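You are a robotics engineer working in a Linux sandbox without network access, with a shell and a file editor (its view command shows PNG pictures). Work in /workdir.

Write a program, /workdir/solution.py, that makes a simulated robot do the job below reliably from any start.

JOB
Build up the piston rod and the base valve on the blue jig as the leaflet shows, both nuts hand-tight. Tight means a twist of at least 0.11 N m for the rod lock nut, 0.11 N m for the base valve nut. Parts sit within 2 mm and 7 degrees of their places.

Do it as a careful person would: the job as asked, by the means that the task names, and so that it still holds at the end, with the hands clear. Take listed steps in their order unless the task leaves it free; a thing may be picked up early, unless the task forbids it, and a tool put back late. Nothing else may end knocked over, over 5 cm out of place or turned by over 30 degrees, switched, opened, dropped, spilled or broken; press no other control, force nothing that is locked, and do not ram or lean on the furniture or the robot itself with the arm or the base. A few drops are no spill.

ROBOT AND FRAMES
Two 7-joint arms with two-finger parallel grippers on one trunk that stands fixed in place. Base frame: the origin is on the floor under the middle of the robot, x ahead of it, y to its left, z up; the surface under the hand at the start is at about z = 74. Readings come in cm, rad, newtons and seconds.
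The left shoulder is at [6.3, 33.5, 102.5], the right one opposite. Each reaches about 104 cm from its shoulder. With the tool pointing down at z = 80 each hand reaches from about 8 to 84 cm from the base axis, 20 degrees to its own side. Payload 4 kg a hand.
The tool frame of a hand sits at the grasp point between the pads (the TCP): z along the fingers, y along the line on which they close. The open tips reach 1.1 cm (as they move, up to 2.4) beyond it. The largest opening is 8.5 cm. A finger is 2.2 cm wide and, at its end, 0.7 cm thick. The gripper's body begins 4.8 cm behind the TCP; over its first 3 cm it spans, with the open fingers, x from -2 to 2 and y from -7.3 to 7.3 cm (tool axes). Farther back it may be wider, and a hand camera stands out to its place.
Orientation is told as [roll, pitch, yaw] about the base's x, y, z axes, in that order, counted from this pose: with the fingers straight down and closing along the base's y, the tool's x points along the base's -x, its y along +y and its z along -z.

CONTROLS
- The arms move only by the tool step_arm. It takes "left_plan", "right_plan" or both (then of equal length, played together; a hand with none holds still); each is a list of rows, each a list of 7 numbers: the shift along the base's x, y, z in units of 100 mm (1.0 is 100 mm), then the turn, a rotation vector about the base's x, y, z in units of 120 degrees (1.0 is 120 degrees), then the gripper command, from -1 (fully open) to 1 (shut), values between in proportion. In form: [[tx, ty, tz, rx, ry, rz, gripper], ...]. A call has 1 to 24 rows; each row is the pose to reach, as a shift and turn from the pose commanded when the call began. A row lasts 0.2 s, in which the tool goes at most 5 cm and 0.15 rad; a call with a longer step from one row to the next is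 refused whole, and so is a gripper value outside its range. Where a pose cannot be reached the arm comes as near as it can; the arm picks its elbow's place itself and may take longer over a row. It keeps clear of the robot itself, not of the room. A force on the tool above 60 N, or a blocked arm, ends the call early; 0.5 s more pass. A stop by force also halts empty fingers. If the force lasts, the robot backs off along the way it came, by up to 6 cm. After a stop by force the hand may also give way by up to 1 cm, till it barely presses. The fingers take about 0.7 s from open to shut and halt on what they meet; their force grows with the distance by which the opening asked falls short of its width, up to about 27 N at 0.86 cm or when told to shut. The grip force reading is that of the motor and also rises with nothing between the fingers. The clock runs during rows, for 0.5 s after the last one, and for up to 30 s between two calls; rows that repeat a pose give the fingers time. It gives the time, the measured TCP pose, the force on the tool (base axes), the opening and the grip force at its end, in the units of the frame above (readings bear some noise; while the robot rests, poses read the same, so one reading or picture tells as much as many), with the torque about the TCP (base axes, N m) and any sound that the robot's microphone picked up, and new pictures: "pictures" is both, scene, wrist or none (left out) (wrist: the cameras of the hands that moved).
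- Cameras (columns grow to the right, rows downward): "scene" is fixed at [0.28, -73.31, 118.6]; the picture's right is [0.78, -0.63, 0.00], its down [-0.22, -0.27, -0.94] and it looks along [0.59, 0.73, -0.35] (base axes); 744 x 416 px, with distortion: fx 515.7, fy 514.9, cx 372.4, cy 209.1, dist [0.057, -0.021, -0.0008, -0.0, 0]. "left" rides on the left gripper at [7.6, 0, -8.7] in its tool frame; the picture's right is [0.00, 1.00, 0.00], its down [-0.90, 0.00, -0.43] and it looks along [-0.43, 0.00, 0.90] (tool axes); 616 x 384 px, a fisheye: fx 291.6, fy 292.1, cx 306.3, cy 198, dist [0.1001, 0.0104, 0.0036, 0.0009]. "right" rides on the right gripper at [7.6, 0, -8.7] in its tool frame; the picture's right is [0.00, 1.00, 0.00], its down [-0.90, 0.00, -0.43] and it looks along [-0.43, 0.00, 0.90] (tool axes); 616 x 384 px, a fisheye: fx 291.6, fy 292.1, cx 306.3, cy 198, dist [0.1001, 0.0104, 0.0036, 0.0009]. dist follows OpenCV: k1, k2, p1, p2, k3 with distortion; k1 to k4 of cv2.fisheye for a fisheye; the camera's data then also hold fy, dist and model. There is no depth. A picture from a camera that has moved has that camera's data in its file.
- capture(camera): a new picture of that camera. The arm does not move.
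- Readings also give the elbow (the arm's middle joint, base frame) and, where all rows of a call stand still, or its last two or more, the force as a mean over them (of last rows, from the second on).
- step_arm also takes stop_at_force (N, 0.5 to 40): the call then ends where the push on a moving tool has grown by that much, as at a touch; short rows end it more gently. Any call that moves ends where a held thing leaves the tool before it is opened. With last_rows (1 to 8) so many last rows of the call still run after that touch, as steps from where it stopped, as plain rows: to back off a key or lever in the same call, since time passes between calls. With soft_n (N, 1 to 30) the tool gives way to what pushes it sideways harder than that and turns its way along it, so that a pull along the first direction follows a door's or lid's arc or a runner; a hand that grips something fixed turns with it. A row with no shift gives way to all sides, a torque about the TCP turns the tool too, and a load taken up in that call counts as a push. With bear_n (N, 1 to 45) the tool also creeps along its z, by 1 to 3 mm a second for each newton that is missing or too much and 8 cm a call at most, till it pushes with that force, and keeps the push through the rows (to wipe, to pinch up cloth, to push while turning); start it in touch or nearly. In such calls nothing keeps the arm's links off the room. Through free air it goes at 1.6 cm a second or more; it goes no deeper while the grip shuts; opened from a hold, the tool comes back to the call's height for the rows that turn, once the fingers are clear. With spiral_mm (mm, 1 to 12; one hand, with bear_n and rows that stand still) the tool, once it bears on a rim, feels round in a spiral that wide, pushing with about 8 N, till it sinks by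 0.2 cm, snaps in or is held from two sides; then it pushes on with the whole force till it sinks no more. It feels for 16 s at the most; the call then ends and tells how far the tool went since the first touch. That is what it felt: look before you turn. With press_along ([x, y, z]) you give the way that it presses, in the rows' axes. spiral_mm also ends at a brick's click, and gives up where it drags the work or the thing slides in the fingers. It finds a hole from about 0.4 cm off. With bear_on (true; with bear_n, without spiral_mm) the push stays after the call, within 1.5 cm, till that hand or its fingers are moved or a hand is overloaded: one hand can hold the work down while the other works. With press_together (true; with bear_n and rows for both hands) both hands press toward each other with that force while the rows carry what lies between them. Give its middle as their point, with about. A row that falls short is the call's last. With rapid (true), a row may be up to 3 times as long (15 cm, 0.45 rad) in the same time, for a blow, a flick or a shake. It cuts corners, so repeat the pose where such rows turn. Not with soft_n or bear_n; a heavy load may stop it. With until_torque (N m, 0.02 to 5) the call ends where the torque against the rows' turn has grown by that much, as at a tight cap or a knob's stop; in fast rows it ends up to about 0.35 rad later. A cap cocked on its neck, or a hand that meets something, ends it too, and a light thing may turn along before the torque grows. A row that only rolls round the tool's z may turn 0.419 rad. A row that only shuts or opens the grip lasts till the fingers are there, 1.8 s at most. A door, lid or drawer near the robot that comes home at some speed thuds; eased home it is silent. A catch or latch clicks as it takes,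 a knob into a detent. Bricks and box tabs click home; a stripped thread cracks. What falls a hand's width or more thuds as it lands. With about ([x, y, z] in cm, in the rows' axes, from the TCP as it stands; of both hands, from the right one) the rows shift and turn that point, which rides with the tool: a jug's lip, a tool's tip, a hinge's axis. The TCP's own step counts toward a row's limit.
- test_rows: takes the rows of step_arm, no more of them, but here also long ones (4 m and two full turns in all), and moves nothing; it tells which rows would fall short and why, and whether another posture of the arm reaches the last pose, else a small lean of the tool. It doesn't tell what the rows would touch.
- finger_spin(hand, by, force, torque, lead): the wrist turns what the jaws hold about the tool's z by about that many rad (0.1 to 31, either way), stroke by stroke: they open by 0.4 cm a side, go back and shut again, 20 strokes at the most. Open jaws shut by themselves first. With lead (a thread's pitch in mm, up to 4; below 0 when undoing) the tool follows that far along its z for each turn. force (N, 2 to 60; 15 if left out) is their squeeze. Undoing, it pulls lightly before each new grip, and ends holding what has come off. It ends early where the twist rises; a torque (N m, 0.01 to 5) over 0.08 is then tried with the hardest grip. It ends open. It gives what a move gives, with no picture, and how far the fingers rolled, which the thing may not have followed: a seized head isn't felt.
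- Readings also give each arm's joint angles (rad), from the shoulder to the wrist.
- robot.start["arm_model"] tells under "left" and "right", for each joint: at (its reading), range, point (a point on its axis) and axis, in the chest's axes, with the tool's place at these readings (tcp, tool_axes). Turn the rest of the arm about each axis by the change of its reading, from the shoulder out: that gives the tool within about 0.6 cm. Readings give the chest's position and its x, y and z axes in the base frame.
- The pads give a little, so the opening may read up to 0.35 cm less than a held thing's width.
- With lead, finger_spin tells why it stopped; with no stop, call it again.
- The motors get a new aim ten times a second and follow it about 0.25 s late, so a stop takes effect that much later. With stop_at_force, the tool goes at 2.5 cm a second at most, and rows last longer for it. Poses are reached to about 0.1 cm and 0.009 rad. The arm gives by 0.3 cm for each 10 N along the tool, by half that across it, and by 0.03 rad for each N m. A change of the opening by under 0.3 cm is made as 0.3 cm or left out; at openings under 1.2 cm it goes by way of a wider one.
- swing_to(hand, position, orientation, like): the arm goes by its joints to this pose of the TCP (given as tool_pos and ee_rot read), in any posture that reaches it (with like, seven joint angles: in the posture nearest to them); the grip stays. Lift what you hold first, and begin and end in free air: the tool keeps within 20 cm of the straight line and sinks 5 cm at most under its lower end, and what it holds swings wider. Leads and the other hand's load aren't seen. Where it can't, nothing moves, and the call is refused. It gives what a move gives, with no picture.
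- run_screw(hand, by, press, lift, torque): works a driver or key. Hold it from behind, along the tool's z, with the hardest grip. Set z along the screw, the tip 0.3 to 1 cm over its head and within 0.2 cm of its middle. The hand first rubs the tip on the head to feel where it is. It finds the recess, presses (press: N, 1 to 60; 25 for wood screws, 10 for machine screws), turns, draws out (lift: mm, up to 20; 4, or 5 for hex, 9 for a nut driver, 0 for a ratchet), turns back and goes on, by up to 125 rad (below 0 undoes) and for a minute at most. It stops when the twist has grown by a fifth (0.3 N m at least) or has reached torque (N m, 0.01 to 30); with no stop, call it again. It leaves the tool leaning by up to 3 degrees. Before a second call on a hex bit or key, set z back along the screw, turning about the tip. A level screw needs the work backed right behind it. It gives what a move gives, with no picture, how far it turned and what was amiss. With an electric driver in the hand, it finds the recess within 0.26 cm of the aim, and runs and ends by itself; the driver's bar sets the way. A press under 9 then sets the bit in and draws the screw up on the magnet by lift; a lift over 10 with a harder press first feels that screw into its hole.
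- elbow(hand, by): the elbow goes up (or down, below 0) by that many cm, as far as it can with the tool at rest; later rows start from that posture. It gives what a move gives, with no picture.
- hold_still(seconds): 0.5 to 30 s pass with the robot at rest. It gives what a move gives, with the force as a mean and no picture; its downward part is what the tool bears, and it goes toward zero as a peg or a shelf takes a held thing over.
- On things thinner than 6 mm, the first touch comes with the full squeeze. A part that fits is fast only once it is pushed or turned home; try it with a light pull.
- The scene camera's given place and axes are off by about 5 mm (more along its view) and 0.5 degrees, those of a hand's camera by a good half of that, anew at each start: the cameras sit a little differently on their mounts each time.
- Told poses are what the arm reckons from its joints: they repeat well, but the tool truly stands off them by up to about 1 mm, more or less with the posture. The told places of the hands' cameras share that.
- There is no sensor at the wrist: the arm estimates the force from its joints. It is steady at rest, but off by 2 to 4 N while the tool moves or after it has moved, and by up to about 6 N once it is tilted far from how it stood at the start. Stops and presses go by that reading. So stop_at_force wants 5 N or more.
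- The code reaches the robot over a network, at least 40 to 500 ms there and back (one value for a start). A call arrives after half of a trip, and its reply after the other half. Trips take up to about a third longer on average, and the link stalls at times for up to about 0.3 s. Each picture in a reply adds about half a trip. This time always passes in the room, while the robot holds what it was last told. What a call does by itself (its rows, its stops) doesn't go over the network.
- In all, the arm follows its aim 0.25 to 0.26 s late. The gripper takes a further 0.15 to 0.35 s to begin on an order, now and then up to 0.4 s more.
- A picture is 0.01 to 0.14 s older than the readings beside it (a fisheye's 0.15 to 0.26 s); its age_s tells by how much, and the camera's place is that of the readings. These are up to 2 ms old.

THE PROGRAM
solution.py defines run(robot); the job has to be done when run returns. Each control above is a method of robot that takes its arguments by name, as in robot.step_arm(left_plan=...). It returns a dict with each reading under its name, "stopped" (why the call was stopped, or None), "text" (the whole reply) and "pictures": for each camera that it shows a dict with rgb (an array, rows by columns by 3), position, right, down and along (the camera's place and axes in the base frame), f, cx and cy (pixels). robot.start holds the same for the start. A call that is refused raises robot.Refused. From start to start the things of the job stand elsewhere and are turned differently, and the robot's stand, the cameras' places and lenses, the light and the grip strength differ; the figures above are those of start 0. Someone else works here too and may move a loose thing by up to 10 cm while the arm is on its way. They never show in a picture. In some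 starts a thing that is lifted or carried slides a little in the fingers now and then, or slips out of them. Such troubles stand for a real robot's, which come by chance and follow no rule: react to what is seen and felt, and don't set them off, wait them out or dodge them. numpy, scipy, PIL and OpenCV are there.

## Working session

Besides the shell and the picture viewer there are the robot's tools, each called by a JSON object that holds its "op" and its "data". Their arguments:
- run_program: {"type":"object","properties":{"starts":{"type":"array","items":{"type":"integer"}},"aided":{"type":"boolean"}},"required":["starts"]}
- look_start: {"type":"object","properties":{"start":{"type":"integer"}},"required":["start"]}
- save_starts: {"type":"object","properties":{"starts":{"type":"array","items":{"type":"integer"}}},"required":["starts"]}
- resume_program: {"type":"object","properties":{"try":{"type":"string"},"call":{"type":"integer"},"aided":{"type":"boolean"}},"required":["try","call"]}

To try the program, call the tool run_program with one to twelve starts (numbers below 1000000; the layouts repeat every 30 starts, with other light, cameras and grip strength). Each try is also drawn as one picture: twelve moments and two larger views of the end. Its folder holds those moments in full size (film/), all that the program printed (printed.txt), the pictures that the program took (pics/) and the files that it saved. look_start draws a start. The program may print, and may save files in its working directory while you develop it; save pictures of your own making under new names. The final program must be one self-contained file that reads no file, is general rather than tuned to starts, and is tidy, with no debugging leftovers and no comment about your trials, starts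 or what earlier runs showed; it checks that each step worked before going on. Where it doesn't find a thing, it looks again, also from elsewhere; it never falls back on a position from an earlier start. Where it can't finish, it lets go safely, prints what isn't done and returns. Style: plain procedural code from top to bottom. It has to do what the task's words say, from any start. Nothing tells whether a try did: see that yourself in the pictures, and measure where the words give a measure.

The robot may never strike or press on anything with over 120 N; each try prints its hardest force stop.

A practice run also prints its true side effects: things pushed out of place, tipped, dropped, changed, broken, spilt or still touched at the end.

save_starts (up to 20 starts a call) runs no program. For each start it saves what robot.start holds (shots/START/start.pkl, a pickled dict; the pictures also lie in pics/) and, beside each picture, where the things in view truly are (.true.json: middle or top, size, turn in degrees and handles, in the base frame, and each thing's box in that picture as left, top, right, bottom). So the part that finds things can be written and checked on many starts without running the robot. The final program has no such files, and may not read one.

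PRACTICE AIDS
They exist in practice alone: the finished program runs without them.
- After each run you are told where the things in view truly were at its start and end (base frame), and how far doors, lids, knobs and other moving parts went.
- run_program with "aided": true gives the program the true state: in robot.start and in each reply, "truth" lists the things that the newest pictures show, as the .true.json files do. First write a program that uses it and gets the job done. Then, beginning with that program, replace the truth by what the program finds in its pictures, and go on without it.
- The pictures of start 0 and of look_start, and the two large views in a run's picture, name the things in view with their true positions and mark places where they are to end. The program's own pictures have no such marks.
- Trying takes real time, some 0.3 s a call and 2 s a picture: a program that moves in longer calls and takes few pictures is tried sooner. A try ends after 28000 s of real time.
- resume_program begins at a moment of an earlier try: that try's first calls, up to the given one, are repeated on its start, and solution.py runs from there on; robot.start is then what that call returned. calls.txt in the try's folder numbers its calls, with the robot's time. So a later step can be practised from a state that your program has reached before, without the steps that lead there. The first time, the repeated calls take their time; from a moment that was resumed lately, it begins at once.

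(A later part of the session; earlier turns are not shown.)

```bash
cd /workdir/runs; for d in 058_start*; do echo $d; cat $d/cone.txt; grep "move!\|lower!" $d/trace.txt | cut -c1-230 | head -5; done
```

```text
058_start437
s0 l t0 az0 pt -0.55 xy [65.8   0.09] [z 0.19 w 1.75 g 1.1 1.4 F[-1.4, 0.6, 1.5] up 0.0 0.1 0.1] [z 0.21 w 1.75 g 1.3 1.4 F[-1.3, 1.3, 1.2] up 1.5 0.1 0.0]  0.1 --
s1 l t0 az0 pt -0.55 xy [65.68  0.06] [z 0.19 w 1.75 g 1.1 0.9 F[-2.1, 0.5, 1.4] up 0.0 0.0 0.1] [z 0.20 w 1.75 g 1.1 0.8 F[-1.2, 1.4, 1.6] up 0.4 0.8 0.8]  0.7 OK
s0 l t0 az0 pt -0.55 xy [65.8   0.06] [z 0.15 w 1.8 g 1.4 1.4 F[-0.5, -0.1, 1.6] up 0.9 0.5 0.8]  0.6 OK
s1 l t0 az0 pt -0.55 xy [65.8  -0.07] [z 0.12 w 1.8 g 1.2 1.4 F[0.2, 0.4, 2.1] up 1.1 0.7 0.9]  0.8 OK
s0 l t0 az0 pt -0.55 xy [65.8  -0.17] [z 0.06 w 1.85 g 0.8 1.6 F[0.0, -1.1, 1.7] up 0.2 0.1 0.1]  0.1 --
s1 l t0 az0 pt -0.55 xy [65.82 -0.17] [z 0.02 w 1.85 g 1.0 1.6 F[0.5, 0.2, 2.0] up 0.9 0.2 1.0]  0.6 OK
s0 l t0 az0 pt -0.55 xy [65.8  -0.18] [z 0.12 w 1.75 g 1.0 1.1 F[0.8, -0.5, 1.5] up 1.4 1.4 1.3]  1.6 OK
s1 l t0 az0 pt -0.55 xy [65.8  -0.22] [z 0.06 w 1.75 g 1.0 0.8 F[0.0, 0.4, 0.5] up 1.1 1.2 1.0]  1.4 OK
s0 l t0 az0 pt -0.55 xy [65.8  -0.26] [z 0.04 w 1.8 g 1.2 1.6 F[-0.8, -0.5, 2.1] up 1.2 1.4 1.7]  1.4 OK
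s1 l t0 az0 pt -0.55 xy [65.8  -0.42] [z 0.11 w 1.75 g 1.3 1.1 F[-0.4, -0.5, 1.7] up 1.2 1.4 0.9]  1.3 OK
s0 r t0 az0 pt -0.55 xy [65.8  -0.49] [z 0.07 w 1.75 g 1.4 0.8 F[0.1, -0.6, -0.4] up 0.5 0.6 0.6] [z 0.05 w 1.75 g 1.5 1.4 F[0.1, 0.3, 1.0] up 1.9 1.6 1.9]  1.6 OK
s1 r t0 az0 pt -0.55 xy [65.8  -0.56] [z 0.01 w 1.8 g 1.1 1.3 F[0.1, 0.5, -0.5] up 1.1 1.6 1.4]  1.2 OK
s0 r t0 az0 pt -0.55 xy [65.8  -0.77] [z 0.10 w 1.75 g 2.1 1.8 F[0.7, 0.8, 0.4] up 1.4 1.4 1.3]  1.2 OK
s1 r t0 az0 pt -0.55 xy [65.8  -0.81] [z 0.05 w 1.75 g 1.4 1.1 F[0.7, 0.7, 1.4] up 1.4 1.5 1.1]  1.4 OK
s0 r t0 az0 pt -0.55 xy [65.8  -0.84] [z -0.03 w 1.8 g 1.4 1.9 F[-1.4, 0.1, 1.1] up 2.1 2.2 2.0]  2.2 OK
s1 r t0 az0 pt -0.55 xy [65.8 -0.9] [z 0.07 w 1.75 g 1.2 1.1 F[-0.2, -0.9, 0.6] up 0.9 1.0 0.8]  0.9 OK
s0 r t0 az0 pt -0.55 xy [65.8  -1.03] [z 0.02 w 1.8 g 1.4 0.6 F[1.3, -1.8, 0.1] up 1.2 1.1 1.2]  1.0 OK
s1 r t0 az0 pt -0.55 xy [65.8 -1.1] [z -0.05 w 1.85 g 2.6 22.0 F[-2.2, 0.5, -0.9] up 0.1 0.5 0.1]  0.1 --
s0 r t0 az0 pt 0.00 xy [65.91 -2.16] [z 0.05 w 1.75 g 1.1 0.9 F[-1.7, 0.0, 0.9] up 0.9 0.6 0.6] [z 0.01 w 1.8 g 1.9 1.6 F[1.4, 0.1, 1.0] up 1.5 1.4 1.6]  1.5 OK
s1 r t0 az0 pt -0.55 xy [65.8  -2.24] [z -0.04 w 1.85 g 1.5 1.0 F[0.1, 0.2, 0.3] up 1.7 0.8 1.6]  1.3 OK
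058_start497
s0 l t0 az0 pt -0.55 xy [65.8   0.23] [z 0.14 w 1.8 g 2.2 1.8 F[-0.8, -0.9, 2.4] up 0.9 0.7 0.9]  0.9 OK
s1 l t0 az0 pt -0.55 xy [65.8   0.29] [z 0.18 w 1.8 g 1.0 0.4 F[-0.8, -0.9, 1.4] up 0.1 0.1 0.1] [z 0.15 w 1.8 g 1.0 1.1 F[0.3, -0.1, 2.2] up 0.1 0.1 0.1]  0.1 --
s0 l t0 az0 pt -0.55 xy [65.7   0.34] [z 0.06 w 1.84 g 2.0 1.7 F[-0.4, 0.5, 4.1] up 0.9 0.1 0.1]  0.0 --
s1 l t0 az0 pt -0.55 xy [65.8   0.35] [z 0.15 w 1.8 g 1.2 0.7 F[0.1, -1.1, 1.9] up 0.1 0.0 0.1] [z 0.10 w 1.8 g 1.3 0.9 F[-0.7, -1.8, 2.8] up 0.1 0.1 0.0]  0.1 --
s0 l t0 az0 pt -0.55 xy [65.75  0.37] [z 0.05 w 1.8 g 1.6 1.1 F[1.0, -0.8, 3.1] up 0.1 0.0 0.1] [z 0.09 w 1.8 g 1.0 1.4 F[0.6, -0.3, 3.2] up 0.0 0.1 0.1]  0.1 --
s1 l t0 az0 pt -0.55 xy [65.69  0.51] [z 0.03 w 1.8 g 1.4 1.5 F[0.7, -0.9, 3.9] up 1.4 1.8 1.2]  1.1 OK
s0 l t0 az0 pt -0.55 xy [65.8   0.52] [z 0.16 w 1.73 g 1.1 1.1 F[0.9, -0.1, 2.3] up 0.7 1.1 0.8]  0.8 OK
s1 l t0 az0 pt -0.55 xy [65.8   0.55] [z 0.05 w 1.8 g 1.8 1.5 F[0.8, -1.8, 3.4] up 1.9 1.6 1.6]  1.4 OK
s0 l t0 az0 pt -0.55 xy [65.8   0.54] [z -0.00 w 1.84 g 1.4 1.1 F[0.8, -0.4, 2.9] up 0.9 1.1 1.2]  1.2 OK
s1 l t0 az0 pt -0.55 xy [65.8   0.54] [z 0.09 w 1.8 g 1.3 1.0 F[-0.1, 0.7, 2.5] up 1.4 1.5 1.6]  1.4 OK
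s0 r t0 az0 pt -0.55 xy [65.8  0.5] [z 0.02 w 1.8 g 1.0 1.8 F[0.2, 0.4, 3.5] up 1.7 1.3 1.5]  1.5 OK
s1 r t0 az0 pt -0.55 xy [65.8   0.42] [z -0.01 w 1.8 g 1.1 0.8 F[-1.1, 0.8, 2.3] up 0.5 0.6 0.5] [z 0.01 w 1.84 g 1.7 0.5 F[-1.1, 0.7, -1.1] up 8.8 0.0 0.1]  0.1 --
s0 r t0 az10 pt 0.00 xy [66.97  0.29] [z 0.16 w 1.77 g 1.1 1.3 F[0.3, 0.1, 2.9] up 1.1 0.6 1.1]  0.9 OK
s1 r t0 az0 pt -0.55 xy [65.8   0.28] [z 0.05 w 1.77 g 1.1 0.5 F[-0.9, 0.8, 1.5] up 1.0 0.7 1.1]  0.9 OK
s0 r t0 az0 pt -0.55 xy [65.8   0.31] [z -0.02 w 1.8 g 1.3 1.2 F[-1.1, 0.6, 2.2] up 0.8 1.1 0.9]  0.9 OK
s1 r t0 az0 pt -0.55 xy [65.8   0.16] [z 0.05 w 1.77 g 1.6 1.8 F[-1.8, 0.5, 2.9] up 1.9 1.7 1.9]  1.5 OK
s0 r t0 az0 pt -0.55 xy [65.8   0.12] [z -0.02 w 1.8 g 1.1 1.1 F[-0.7, 1.3, 1.2] up 1.1 1.4 1.2]  0.9 OK
s1 r t0 az0 pt -0.55 xy [65.8   0.13] [z 0.11 w 1.77 g 1.1 1.1 F[-0.3, 1.4, 1.2] up 1.4 1.5 1.3]  1.4 OK
s0 r t0 az0 pt -0.55 xy [65.81  0.18] [z -0.03 w 1.8 g 2.1 1.5 F[-0.7, 0.7, 3.0] up 1.5 1.6 1.7]  1.9 OK
s1 r t0 az0 pt -0.55 xy [65.8   0.12] [z 0.05 w 1.77 g 1.1 0.8 F[-1.0, 0.0, 0.6] up 1.4 1.2 1.2]  1.4 OK
```

```bash
cd /workdir/dev; ls; cat build.sh; wc -l p?_*.py; cat p4_job.py
```

```text
an.py
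an2.py
ba.py
bak
bak2
bak3
bak4
bak5
bak6
bak7
bak8
bak9
base.py
build.sh
chk.py
data_run.py
dio.py
e1.py
e10.py
e11.py
e12.py
e13.py
e14.py
e15.py
e16.py
e17.py
e18.py
e19.py
e2.py
e20.py
e21.py
e22.py
e23.py
e24.py
e25.py
e26.py
e27.py
e28.py
e3.py
e30.py
e31.py
e32.py
e33.py
e34.py
e35.py
e36.py
e37.py
e38.py
e39.py
e4.py
e40.py
e41.py
e42.py
e43.py
e44.py
e45.py
e46.py
e47.py
e48.py
e48a.py
e49.py
e5.py
e50.py
e51.py
e52.py
e53.py
e54.py
e6.py
e7.py
e8.py
e9.py
ed.py
ev.py
ev2.py
fin.py
fing.py
geo.py
ins.py
lay.pkl
lib.py
mo.py
mo2.py
mo3.py
mont.py
mounts.pkl
old_p2.txt
old_p4.txt
p1_core.py
p2_see.py
p3_plan.py
p4_job.py
pv.py
stock.pkl
surv.pkl
sv.py
t1.py
t2.py
t3.py
t4.py
tail.py
tr.sh
x1.py
x10.py
x11.py
x12.py
x13.py
x14.py
x15.py
x16.py
x17.py
x18.py
x19.py
x2.py
x20.py
x21.py
x3.py
x4.py
x5.py
x6.py
x7.py
x8.py
x9.py
x_head.py
#!/bin/bash
cd /workdir/dev; if [ "$1" = final ]; then cat p[0-9]_*.py > ../solution.py; else cat p[0-9]_*.py tail.py $1 > ../solution.py; fi; python -m py_compile ../solution.py && wc -l ../solution.py
  318 p1_core.py
  387 p2_see.py
  340 p3_plan.py
  509 p4_job.py
 1554 total


# ---------------------------------------------------------------- taking stock

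def survey(shift=0):
    """Pictures of the whole bench from above, from the same places as at first unless a shift is given."""
    shift, views, now.surveyed_for = now.vantage + shift, [], now.todo[0]
    for hand, side in SIDE.items():
        poses = [camera_over(x + shift, side * (y + shift), 117, 0, tilt) for x, y, tilt in
                 ((34, 38, 15), (55, 38, 18), (76, 38, 32), (76, 12, 32), (55, 12, 18), (34, 12, 15))]
        travel(hand, poses[0])
        for pose in poses:
            move(hand, pose, width=WIDE)
            views.append(look(hand))
    return views


def bench_map(views):
    grid = level_grid((62, 0), (42, 70), CELL, TABLE + 0.6)
    return (*fused(views, grid, post_columns() if now.jig else ()), grid)


def calibrate():
    """Finds the hand cameras' mounts and the jig's exact place from views of the jig; tells whether that worked."""
    views, middle = [], now.jig[0]
    for extra in (0, 4, 8):
        for hand in ("right", "left"):
            ahead = np.degrees(np.arctan2(middle[1] - 33 * SIDE[hand], middle[0] - 6))
            poses = [camera_over(*middle - (back + extra) * heading(ahead + turn), z, ahead + turn, tilt + 2 * extra)
                     for back, z, turn, tilt in JIG_VIEWS]
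            travel(hand, entry_over(hand, poses[0]))
            views += [look(hand) for pose in poses if reaches(hand, pose) and move(hand, pose, width=WIDE)]
        found = fit_mounts(views)
        if found is not None:
            now.mounts, now.jig = found
            return True
    return False


def new_thing(name, xy, foot, lean):
    """A loose part; its lean is 0 when it stands upright, and None while that is not known."""
    return SimpleNamespace(name=name, xy=xy, foot=foot, lean=lean, toward=0.0, corner=None, barred=[],
                           inspected=False, moves=0)


def forget(thing):
    now.things = [other for other in now.things if other is not thing]


def rule_out(thing):
    now.not_there.append((thing.name, thing.xy))
    forget(thing)


def times_missed(name, xy):
    return sum(name == other and np.linalg.norm(xy - place) < 1.5 for other, place in now.not_there)


def named(name):
    return [thing for thing in now.things if thing.name == name]


def known_as(name, xy, foot):
    """The thing of this name that was at this place before, or None."""
    return next((thing for thing in named(name) if np.linalg.norm(thing.xy - xy) < 0.9
                 and (thing.foot == PEG_SEAT) == (foot == PEG_SEAT)), None)


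def unlikeness(name, xy, foot, looks):
    """What speaks against a spot being this part; a fallen one may look different, a searched place comes last."""
    cost, misses = np.nansum(((looks - PARTS[name].spot) / [0.13, 0.07, 0.07, 0.17, 0.1]) ** 2), times_missed(name, xy)
    if foot == PEG_SEAT:
        return cost + 99 * (PARTS[name].lift > 0) + 12 * misses - 8 * (known_as(name, xy, foot) is not None)
    patch = np.isnan(looks[0])
    cost = min(cost + 6 * (PARTS[name].lift < 0) + 12 * patch, 18 + 4 * patch + np.log1p(cost))
    return min(cost + 12 * misses, 27 + 2 * misses + cost / 50) - 8 * (known_as(name, xy, foot) is not None)


def take_stock(views):
    """Finds the leaflet and the disc board, and tells apart the parts that are still to be fitted."""
    views = [mounted(view, now.mounts) for view in views]
    tone, seen, grid = bench_map(views)
    bench, first = bare_bench(tone, seen), now.first_map is None
    now.leaflet = now.leaflet or find_leaflet(bench, grid)
    now.board = find_plate(bare_board(tone, seen), grid, BOARD_SIZE) or now.board
    if now.board is None or now.leaflet is None:
        return False
    now.first_map = tone if first else now.first_map
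    spots = [(xy, TABLE, looks) for xy, looks in small_things(tone, seen, bench, grid)]
    spots += [(xy, float(ground(xy)), np.r_[np.nan, rim, np.nan]) for xy, rim in new_patches(tone, seen, bench, grid)
              if all(np.linalg.norm(xy - other) > looks[0] + 0.5 for other, _, looks in spots)]
    spots += [(peg, PEG_SEAT, np.r_[np.nan, peg_tones(views, peg), np.nan]) for peg in pegs()
              if all(np.linalg.norm(peg - xy) > 1.5 for xy in now.bare_pegs)]
    names = [step[0] for step in now.todo]
    costs = np.array([[unlikeness(name, *spot) for name in names] for spot in spots]).reshape(-1, len(names))
    pairs = zip(*optimize.linear_sum_assignment(np.minimum(costs, 30)))
    found = [(names[j], *spots[i][:2]) for i, j in pairs if costs[i, j] < 30]
    now.things = [known_as(name, xy, foot) or new_thing(name, xy, foot, 0 if first or foot == PEG_SEAT else None)
                  for name, xy, foot in found]
    return True


def get_bearings():
    for now.vantage in (0, -4, 3):
        views, now.jig = survey(), None
        tone, _, grid = bench_map(views)
        now.jig = find_jig(tone, grid)
        if now.jig is not None and calibrate() and take_stock(views):
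            return True
    return False


def sight(hand, step, azimuth, tilt):
    """Where the top of the step's post is for this hand, as seen from straight above in its working posture."""
    _, top, radii = POSTS[step[1]]
    key = hand, step[1], round(azimuth / 10), tilt
    if key not in now.sighted:
        xy = post_place(step[1])
        pose = pose_for(xy, top + 2.3, azimuth, tilt, 2)
        arrived = travel(hand, entry_over(hand, above(xy, pose)))
        for _ in range(4):
            if not (arrived and move(hand, above(xy, pose), width=5, hold=2)):
                return xy
            xy, before = round_centre(look(hand), [*xy, top], *radii, 0.12)[:2], xy
            if np.linalg.norm(xy - before) < 0.035:
                break
        now.sighted[key] = xy
    return now.sighted[key]


def inspect(thing):
    """Looks at a thing from close by and from several sides to tell how it lies; forgets it if it is not there."""
    (hand, poses), name, views = choose_views(thing.xy), thing.name, []
    if poses and len(thing.barred) < 4 and travel(hand, entry_over(hand, poses[0])):
        views = [look(hand) for pose in poses if move(hand, poses[0], width=WIDE) and move(hand, pose, hold=1)]
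        move(hand, poses[0])
        move(hand, entry_over(hand, poses[0]))
    columns = [(other.xy, PARTS[other.name].size / 2 + 0.1, other.foot + PARTS[other.name].height)
               for other in now.things if other.lean == 0 and np.linalg.norm(other.xy - thing.xy) > 1]
    least = 0.42 if times_missed(name, thing.xy) or ground(thing.xy) == BOARD_TOP else 0.54
    lie = fit_outline(views, name, thing.xy, columns + post_columns(), least) if views else None
    if lie is None:
        rule_out(thing)
        return
    xy, toward, lean = lie
    shift = np.linalg.norm(xy - thing.xy)
    if thing.foot == PEG_SEAT and shift < 1.3:
        thing.lean, thing.inspected = 0, True
        return
    if lean > (135 if name in MARKS else 180 if name in ONE_WAY else 90):
        toward, lean = toward + 180, 180 - lean
    if lean < 15 or lean > 165:
        lean = 0 if lean < 15 and (name not in MARKS or shows_mark(views, name, xy)) else 180
    if shift > 1.5:
        thing.barred = []
    thing.xy, thing.foot, thing.corner, thing.inspected = xy, float(ground(xy)), None, True
    thing.toward, thing.lean = toward, lean if shift < 4 else None


# ---------------------------------------------------------------- taking a part

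def place_in_hand(plan, view):
    """Where the held part's axis and foot belong."""
    place = view["tcp"] + view["tool"] @ plan.point
    return place[:2], place[2] - plan.lift


def holds(plan):
    """Whether the part is between the fingers; the lightly held cone spring is told by its purple colour."""
    if plan.thing.name == "cone spring" and plan.thing.lean == 0:
        view = look(plan.hand)
        xy, foot = place_in_hand(plan, view)
        return (rings(view, [*xy, foot + 0.6], (0.6, 0.7, 0.8, 0.9, 1.0))[..., :2] > 0.4).all(axis=-1).mean() > 0.4
    return max(plan.width - 0.75, 0.12) < opening(plan.hand) < plan.width + 0.45


def strangers_near(view, thing):
    grid = level_grid(thing.xy, (12, 12), CELL, TABLE + 0.6)
    tone, seen = sample(view, grid, post_columns())
    spots = small_things(tone, seen, bare_bench(tone, seen), grid)
    places = [xy for xy, _ in spots if np.linalg.norm(xy - thing.xy) < 7]
    return any(min(np.linalg.norm(xy - known.xy) for known in now.things) > 1.5 for xy in places)


def wedge(hand, grip, width):
    """Slides the pads down the cone spring's flanks till they bear lightly, as a squeeze would shoot it out."""
    for height in np.arange(0.35, -0.38, -0.05):
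        lower(hand, shifted(grip, dz=height), 0.2, 12)
        if now.reply[hand + "_finger_force"] >= 1 or opening(hand) > width + 0.085:
            return


def grasp(plan, hover, grip):
    """Goes down over the thing, takes it between the fingers and lifts it; tells whether it came along."""
    hand, thing, width = plan.hand, plan.thing, plan.width
    cone, thin = thing.name == "cone spring" and thing.lean == 0, plan.lift == 0
    if move(hand, hover, width=width + plan.spare, hold=4) and lower(hand, shifted(grip, dz=0.6), 0.4, 9):
        if cone:
            wedge(hand, grip, width + plan.spare)
            away = 0.4 * toward_room(hand, thing)  # so that no edge beside it brushes it out of this light hold
            move(hand, shifted(pose_of(hand), *away, 0.15), shifted(grip, *away, 1.7), step=0.2)
        else:
            if thin:
                lower(hand, shifted(grip, dz=-0.4), 0.05, 5)
            elif not lower(hand, grip, 0.15, 9):
                move(hand, shifted(pose_of(hand), dz=0.1))
            jaws(hand, max(width - 1, 0))
            if not holds(plan):
                jaws(hand, width + plan.spare)
        move(hand, shifted(grip, dz=2), step=0.3)
    move(hand, hover, step=1.5)
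    if holds(plan):
        forget(thing)
        now.bare_pegs += [thing.xy] * (thing.foot == PEG_SEAT)
        return True
    thing.lean = None
    thing.barred.append((hand, grip))
    return False


def aim_at(thing, plan):
    """Hover and grip for a thing. Leaning pads have little hold on a flat one, so each retry aims farther or nearer."""
    ahead = (0, 0.15, -0.15, 0.3)[len(thing.barred) % 4] if plan.tilt > 20 and PARTS[thing.name].height < 1.1 else 0
    way = way_to_bench(plan.hand, thing, plan.point, plan.take, plan.tilt)
    return [shifted(pose, *ahead * heading(plan.take)) for pose in way[2:]]


def take(plan):
    """Makes sure of the planned thing from close by and lifts it; where it is not as planned, notes that instead."""
    thing, hand, (entry, viewing) = plan.thing, plan.hand, plan.way[:2]
    if not (travel(hand, entry) and move(hand, viewing, width=plan.width + 3, hold=1)):
        thing.barred.append((hand, viewing))
        return False
    view, crowded = look(hand), False
    xy = thing.xy + offset_of(view, thing.name, thing.xy, thing.foot, 0.84)
    shift, thing.xy = np.linalg.norm(xy - thing.xy), xy
    if not thing.inspected and face_share(view, thing.name, xy, thing.foot) < 0.7:
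        thing.lean = None
    elif now.surveyed_for is not now.todo[0] and strangers_near(view, thing):
        crowded = True
    elif thing.name.endswith(("nut", "bolt")) and thing.corner is None:
        thing.corner = corner_heading(view, [*xy, thing.foot + 0.7], 0.92)
    elif shift < 0.6 and grasp(plan, *aim_at(thing, plan)):
        return True
    move(hand, viewing, entry)
    if crowded:
        take_stock(survey())
    return False


def carry(plan, goal):
    """Takes the held part to a pose, low over the bench where such a way is free; tells whether the hand got there."""
    hand = plan.hand
    way = way_between(hand, pose_of(hand), goal, plan.width, PARTS[plan.thing.name].size / 2)
    if way is not None and move(hand, *way, step=3, hold=1):
        return True
    return holds(plan) and travel(hand, entry_over(hand, goal)) and move(hand, goal, step=3, hold=1)


def set_down(plan):
    """Lays the held part on a free place of the bench, or back where it was if there is none."""
    hand, back, shunned = plan.hand, (plan.thing, [plan.way[0], *plan.way[-2:]]), [block(plan.thing.xy, TABLE, 1)]
    for _ in range(3):
        thing, (entry, hover, down) = choose_place(plan, shunned) or back
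        if carry(plan, hover) or not holds(plan):
            break
        shunned.append(block(thing.xy, TABLE, 8))
    if not holds(plan):
        take_stock(survey())
        return
    if lower(hand, shifted(down, dz=1), 0.4, 9):
        lower(hand, down, 0.1, 6)
    jaws(hand, plan.width + 1.2)
    move(hand, hover, entry, step=2)
    thing.lean, thing.moves = None if plan.lift is None else 0, plan.thing.moves + 1
    now.things.append(thing)
    now.surveyed_for = None


def drag_clear(thing):
    """Draws a thing that cannot be gripped where it lies a little way over the bench with the shut fingertips."""
    choice = choose_drag(thing) if thing.foot != PEG_SEAT else None
    if choice is None:
        rule_out(thing)
        return
    hand, (entry, hover, touch, end) = choice
    if travel(hand, entry) and move(hand, hover, width=0, hold=4) and lower(hand, shifted(touch, dz=0.6), 0.4, 9):
        lower(hand, shifted(touch, dz=-0.5), 0.05, 5)
        pressed = pose_of(hand)
        follow(hand, line_through([pressed, at_height(end, pressed[2])], 0.25, 5), bear_n=7, press_along=[0, 0, -1])
    move(hand, at_height(pose_of(hand), hover[2]), entry, step=2)
    thing.lean = None
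    thing.barred.append((hand, touch))


def last_resort(thing):
    """The gap allowed for a grip in a tight place; after a failure there, drawing the thing clear is tried instead."""
    return CLEAR if len(thing.barred) % 2 else TIGHT


def turn_over(thing):
    """Tries to lay a thing, however it lies, upright on a free place."""
    plan = choose_turn(thing) or choose_turn(thing, least=last_resort(thing))
    if plan is None:
        drag_clear(thing)
    elif not travel(plan.hand, plan.way[0]):
        thing.barred.append((plan.hand, plan.way[0]))
    elif grasp(plan, *plan.way[1:]):
        set_down(plan)


def stand_up(name):
    """Sees to it that a part of this name is known to stand upright; tells whether that came about."""
    shifts = [0, 0, -4, 0, 3, 0, -4, 0, 3]
    for _ in range(32):
        things = named(name)
        if any(thing.lean == 0 for thing in things):
            return True
        if not things and not shifts:
            break
        if not things:
            take_stock(survey(shifts.pop(0)))
        elif things[0].lean is None:
            inspect(things[0])
        else:
            turn_over(things[0])
    return False


# ---------------------------------------------------------------- fitting a part

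def offset_in_hand(plan):
    """How far the held part's middle lies from its place between the pads."""
    view, name = look(plan.hand), plan.thing.name
    return offset_of(view, name, *place_in_hand(plan, view), 0 if name == "valve bolt" else 0.6)


def held_at(plan, foot, shift=0.0, twist=0.0):
    """The pose that has the held part on its post's axis, with its foot at this height."""
    return pose_for(plan.post + shift, foot + plan.lift, plan.put + twist, plan.tilt, plan.width)


def ease_past(plan, ledge, lowest, hexagon):
    """Lowers the held part slowly past a ledge; where it catches, lifts it and tries a little to the side."""
    end = max(ledge - 0.7, lowest)
    for count, (radius, angle) in enumerate(NUDGES):
        shift, twist = radius * heading(plan.put + angle), hexagon * (0, 5, -5)[count % 3]
        start = held_at(plan, ledge + 0.35, shift, twist)
        move(plan.hand, at_height(pose_of(plan.hand), start[2]), start)
        lower(plan.hand, held_at(plan, end, shift, twist), 0.08, 7)
        if pose_of(plan.hand)[2] < held_at(plan, end)[2] + 0.2:
            plan.post, plan.put = plan.post + shift, plan.put + twist
            return True
    return False


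def thread_on(plan, step):
    """Slides the held part down its post, with care at the tip and the rod's shoulder; tells whether it got down."""
    lowest = release_height(step) - plan.lift
    for ledge in [POSTS[step[1]][1]] + [SHOULDER] * (step[1] == "rod" and lowest < SHOULDER):
        lower(plan.hand, held_at(plan, ledge + 0.35), 0.45, 10)
        if not ease_past(plan, ledge, lowest, step[1] == "nest"):
            return False
    for force in (10, 10, 16):
        lower(plan.hand, held_at(plan, lowest), 0.4, force)
        if pose_of(plan.hand)[2] < held_at(plan, lowest)[2] + 0.4:
            return True
    return False


def run_down(plan, start, way):
    """Turns the nut stroke by stroke; it is tight when, at the end of its way, it forces the shut jaws apart."""
    hand, stroke, on_flats = plan.hand, stroke_for(plan.tilt), False
    for turned in range(stroke, 11 * 360, stroke):
        sunk = min(PITCH * turned / 360, way + 0.14)
        jaws(hand, 0)
        if opening(hand) < NUT_FLATS - 0.3:
            return False
        move(hand, shifted(start, dz=-sunk))
        for _ in range(3):
            on_flats = on_flats or opening(hand) < NUT_FLATS + 0.1
            pivot(hand, -stroke / 3, plan.point)
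            if on_flats and opening(hand) > NUT_FLATS + 0.1 and sunk > way - 0.31:
                return True
        jaws(hand, NUT_FLATS + 1)
        pivot(hand, wrap(start[3] - pose_of(hand)[3]), plan.point)
    return False


def screw_on(plan, step):
    """Sets the nut on the thread, takes it up there again if it slips, and runs it down; tells whether it is tight."""
    hand, top = plan.hand, POSTS[step[1]][1]
    move(hand, held_at(plan, top + 0.4))
    touched = holds(plan) and not lower(hand, held_at(plan, top - 0.55), 0.05, 5)
    if not holds(plan):
        jaws(hand, NUT_FLATS + 1)
        lower(hand, held_at(plan, top), 0.1, 7)
    elif not touched or pose_of(hand)[2] > held_at(plan, top + 0.3)[2]:
        return False
    return run_down(plan, at_height(held_at(plan, top), pose_of(hand)[2]), top - TABLE - step[2])


def shows_fitted(view, step, axis):
    """Whether the picture shows the step's part in its seat."""
    return face_share(view, step[0], axis, TABLE + step[2], glare=1.4) > 0.25


def is_gone(name):
    """Whether a new search of the bench shows fewer parts of this name than were still to be fitted."""
    take_stock(survey())
    for thing in named(name):
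        if thing.lean is None:
            inspect(thing)
    return len(named(name)) < sum(step[0] == name for step in now.todo)


def put_on(plan, step):
    """Carries the held part to its post and fits it; tells whether it is in its place."""
    hand, name, axis = plan.hand, plan.thing.name, plan.post
    entry, short, over, _ = way_to_post(hand, step, axis, plan.put, plan.tilt)
    arrived = carry(plan, short)
    if not holds(plan):
        take_stock(survey())
        return False
    offset = offset_in_hand(plan)
    if not arrived or np.linalg.norm(offset) > 0.55:
        set_down(plan)
        return False
    plan.post = axis - offset
    move(hand, at_height(held_at(plan, TABLE), over[2]), step=1.5, hold=1)
    done = screw_on(plan, step) if name.endswith("nut") else thread_on(plan, step)
    held = name.endswith("nut") and done or holds(plan)
    if held and not done:
        move(hand, over, step=0.5)
        move(hand, short)
        set_down(plan)
        return False
    jaws(hand, plan.width + 1.2)
    clear = shifted(over, dz=0.5) if plan.tilt < 15 else shifted(pose_of(hand), dz=0.3)
    move(hand, clear, shifted(clear, *-6 * heading(plan.put), 0.5), step=1.5)
    seen = shows_fitted(look(hand), step, axis)
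    move(hand, short, entry)
    if held and seen:
        return True
    return is_gone(name) and (held or seen and not name.endswith("nut"))


def bolt_in_nest(plan, step):
    """Looks whether the bolt, which stands loosely in its nest, is still there."""
    hand, axis = plan.hand, post_place("bolt")
    entry, short = way_to_post(hand, step, axis, plan.put, plan.tilt)[:2]
    if travel(hand, entry):
        move(hand, short, width=plan.width, hold=1)
    return shows_fitted(look(hand), now.done[-1], axis)


def fit(step):
    """Does one step of the leaflet; a part that no hand can take as the step needs is first moved to where one can."""
    tilts = (0, 7, 38) if step[0] == "cone spring" else (38, 30, 46, 22, 54, 14, 7, 0)
    for _ in range(20):
        if not stand_up(step[0]):
            return False
        things = [thing for thing in named(step[0]) if thing.lean == 0]
        direct = choose(things, tilts_for(step), step)
        plan = direct or choose(things, tilts) or choose(things, tilts, least=last_resort(things[0]))
        if plan is None:
            turn_over(things[0])
            continue
        if len(plan.thing.barred) == 3 and plan.thing.foot != PEG_SEAT:
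            drag_clear(plan.thing)
            continue
        if direct and step[0] == "valve body" and not bolt_in_nest(plan, step):
            if not fit_again():
                break
            continue
        now.hand, plan.post = plan.hand, direct and sight(plan.hand, step, plan.put, plan.tilt)
        if take(plan):
            if not direct:
                set_down(plan)
            elif put_on(plan, step):
                return True
    return False


def fit_again():
    """Does the last step once more; tells whether that worked."""
    now.todo.insert(0, now.done.pop())
    if not fit(now.todo[0]):
        return False
    now.done.append(now.todo.pop(0))
    return True


def run(robot):
    now.robot, now.hand, now.aim = robot, None, {}
    for hand in SIDE:
        note(hand, robot.start)
    now.grip, now.mounts = {hand: -1.0 for hand in SIDE}, {hand: np.zeros(6) for hand in SIDE}
    now.todo, now.done, now.things, now.not_there, now.bare_pegs = list(STEPS), [], [], [], []
    now.jig, now.leaflet, now.board, now.first_map, now.sighted = None, None, None, None, {}
    if get_bearings():
        while now.todo and fit(now.todo[0]):
            now.done.append(now.todo.pop(0))
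    for hand in SIDE:
        park(hand)
    if now.todo:
        print("Not fitted: " + ", ".join(step[0] for step in now.todo))
    else:
        print("All parts are fitted and both nuts are tight.")
```

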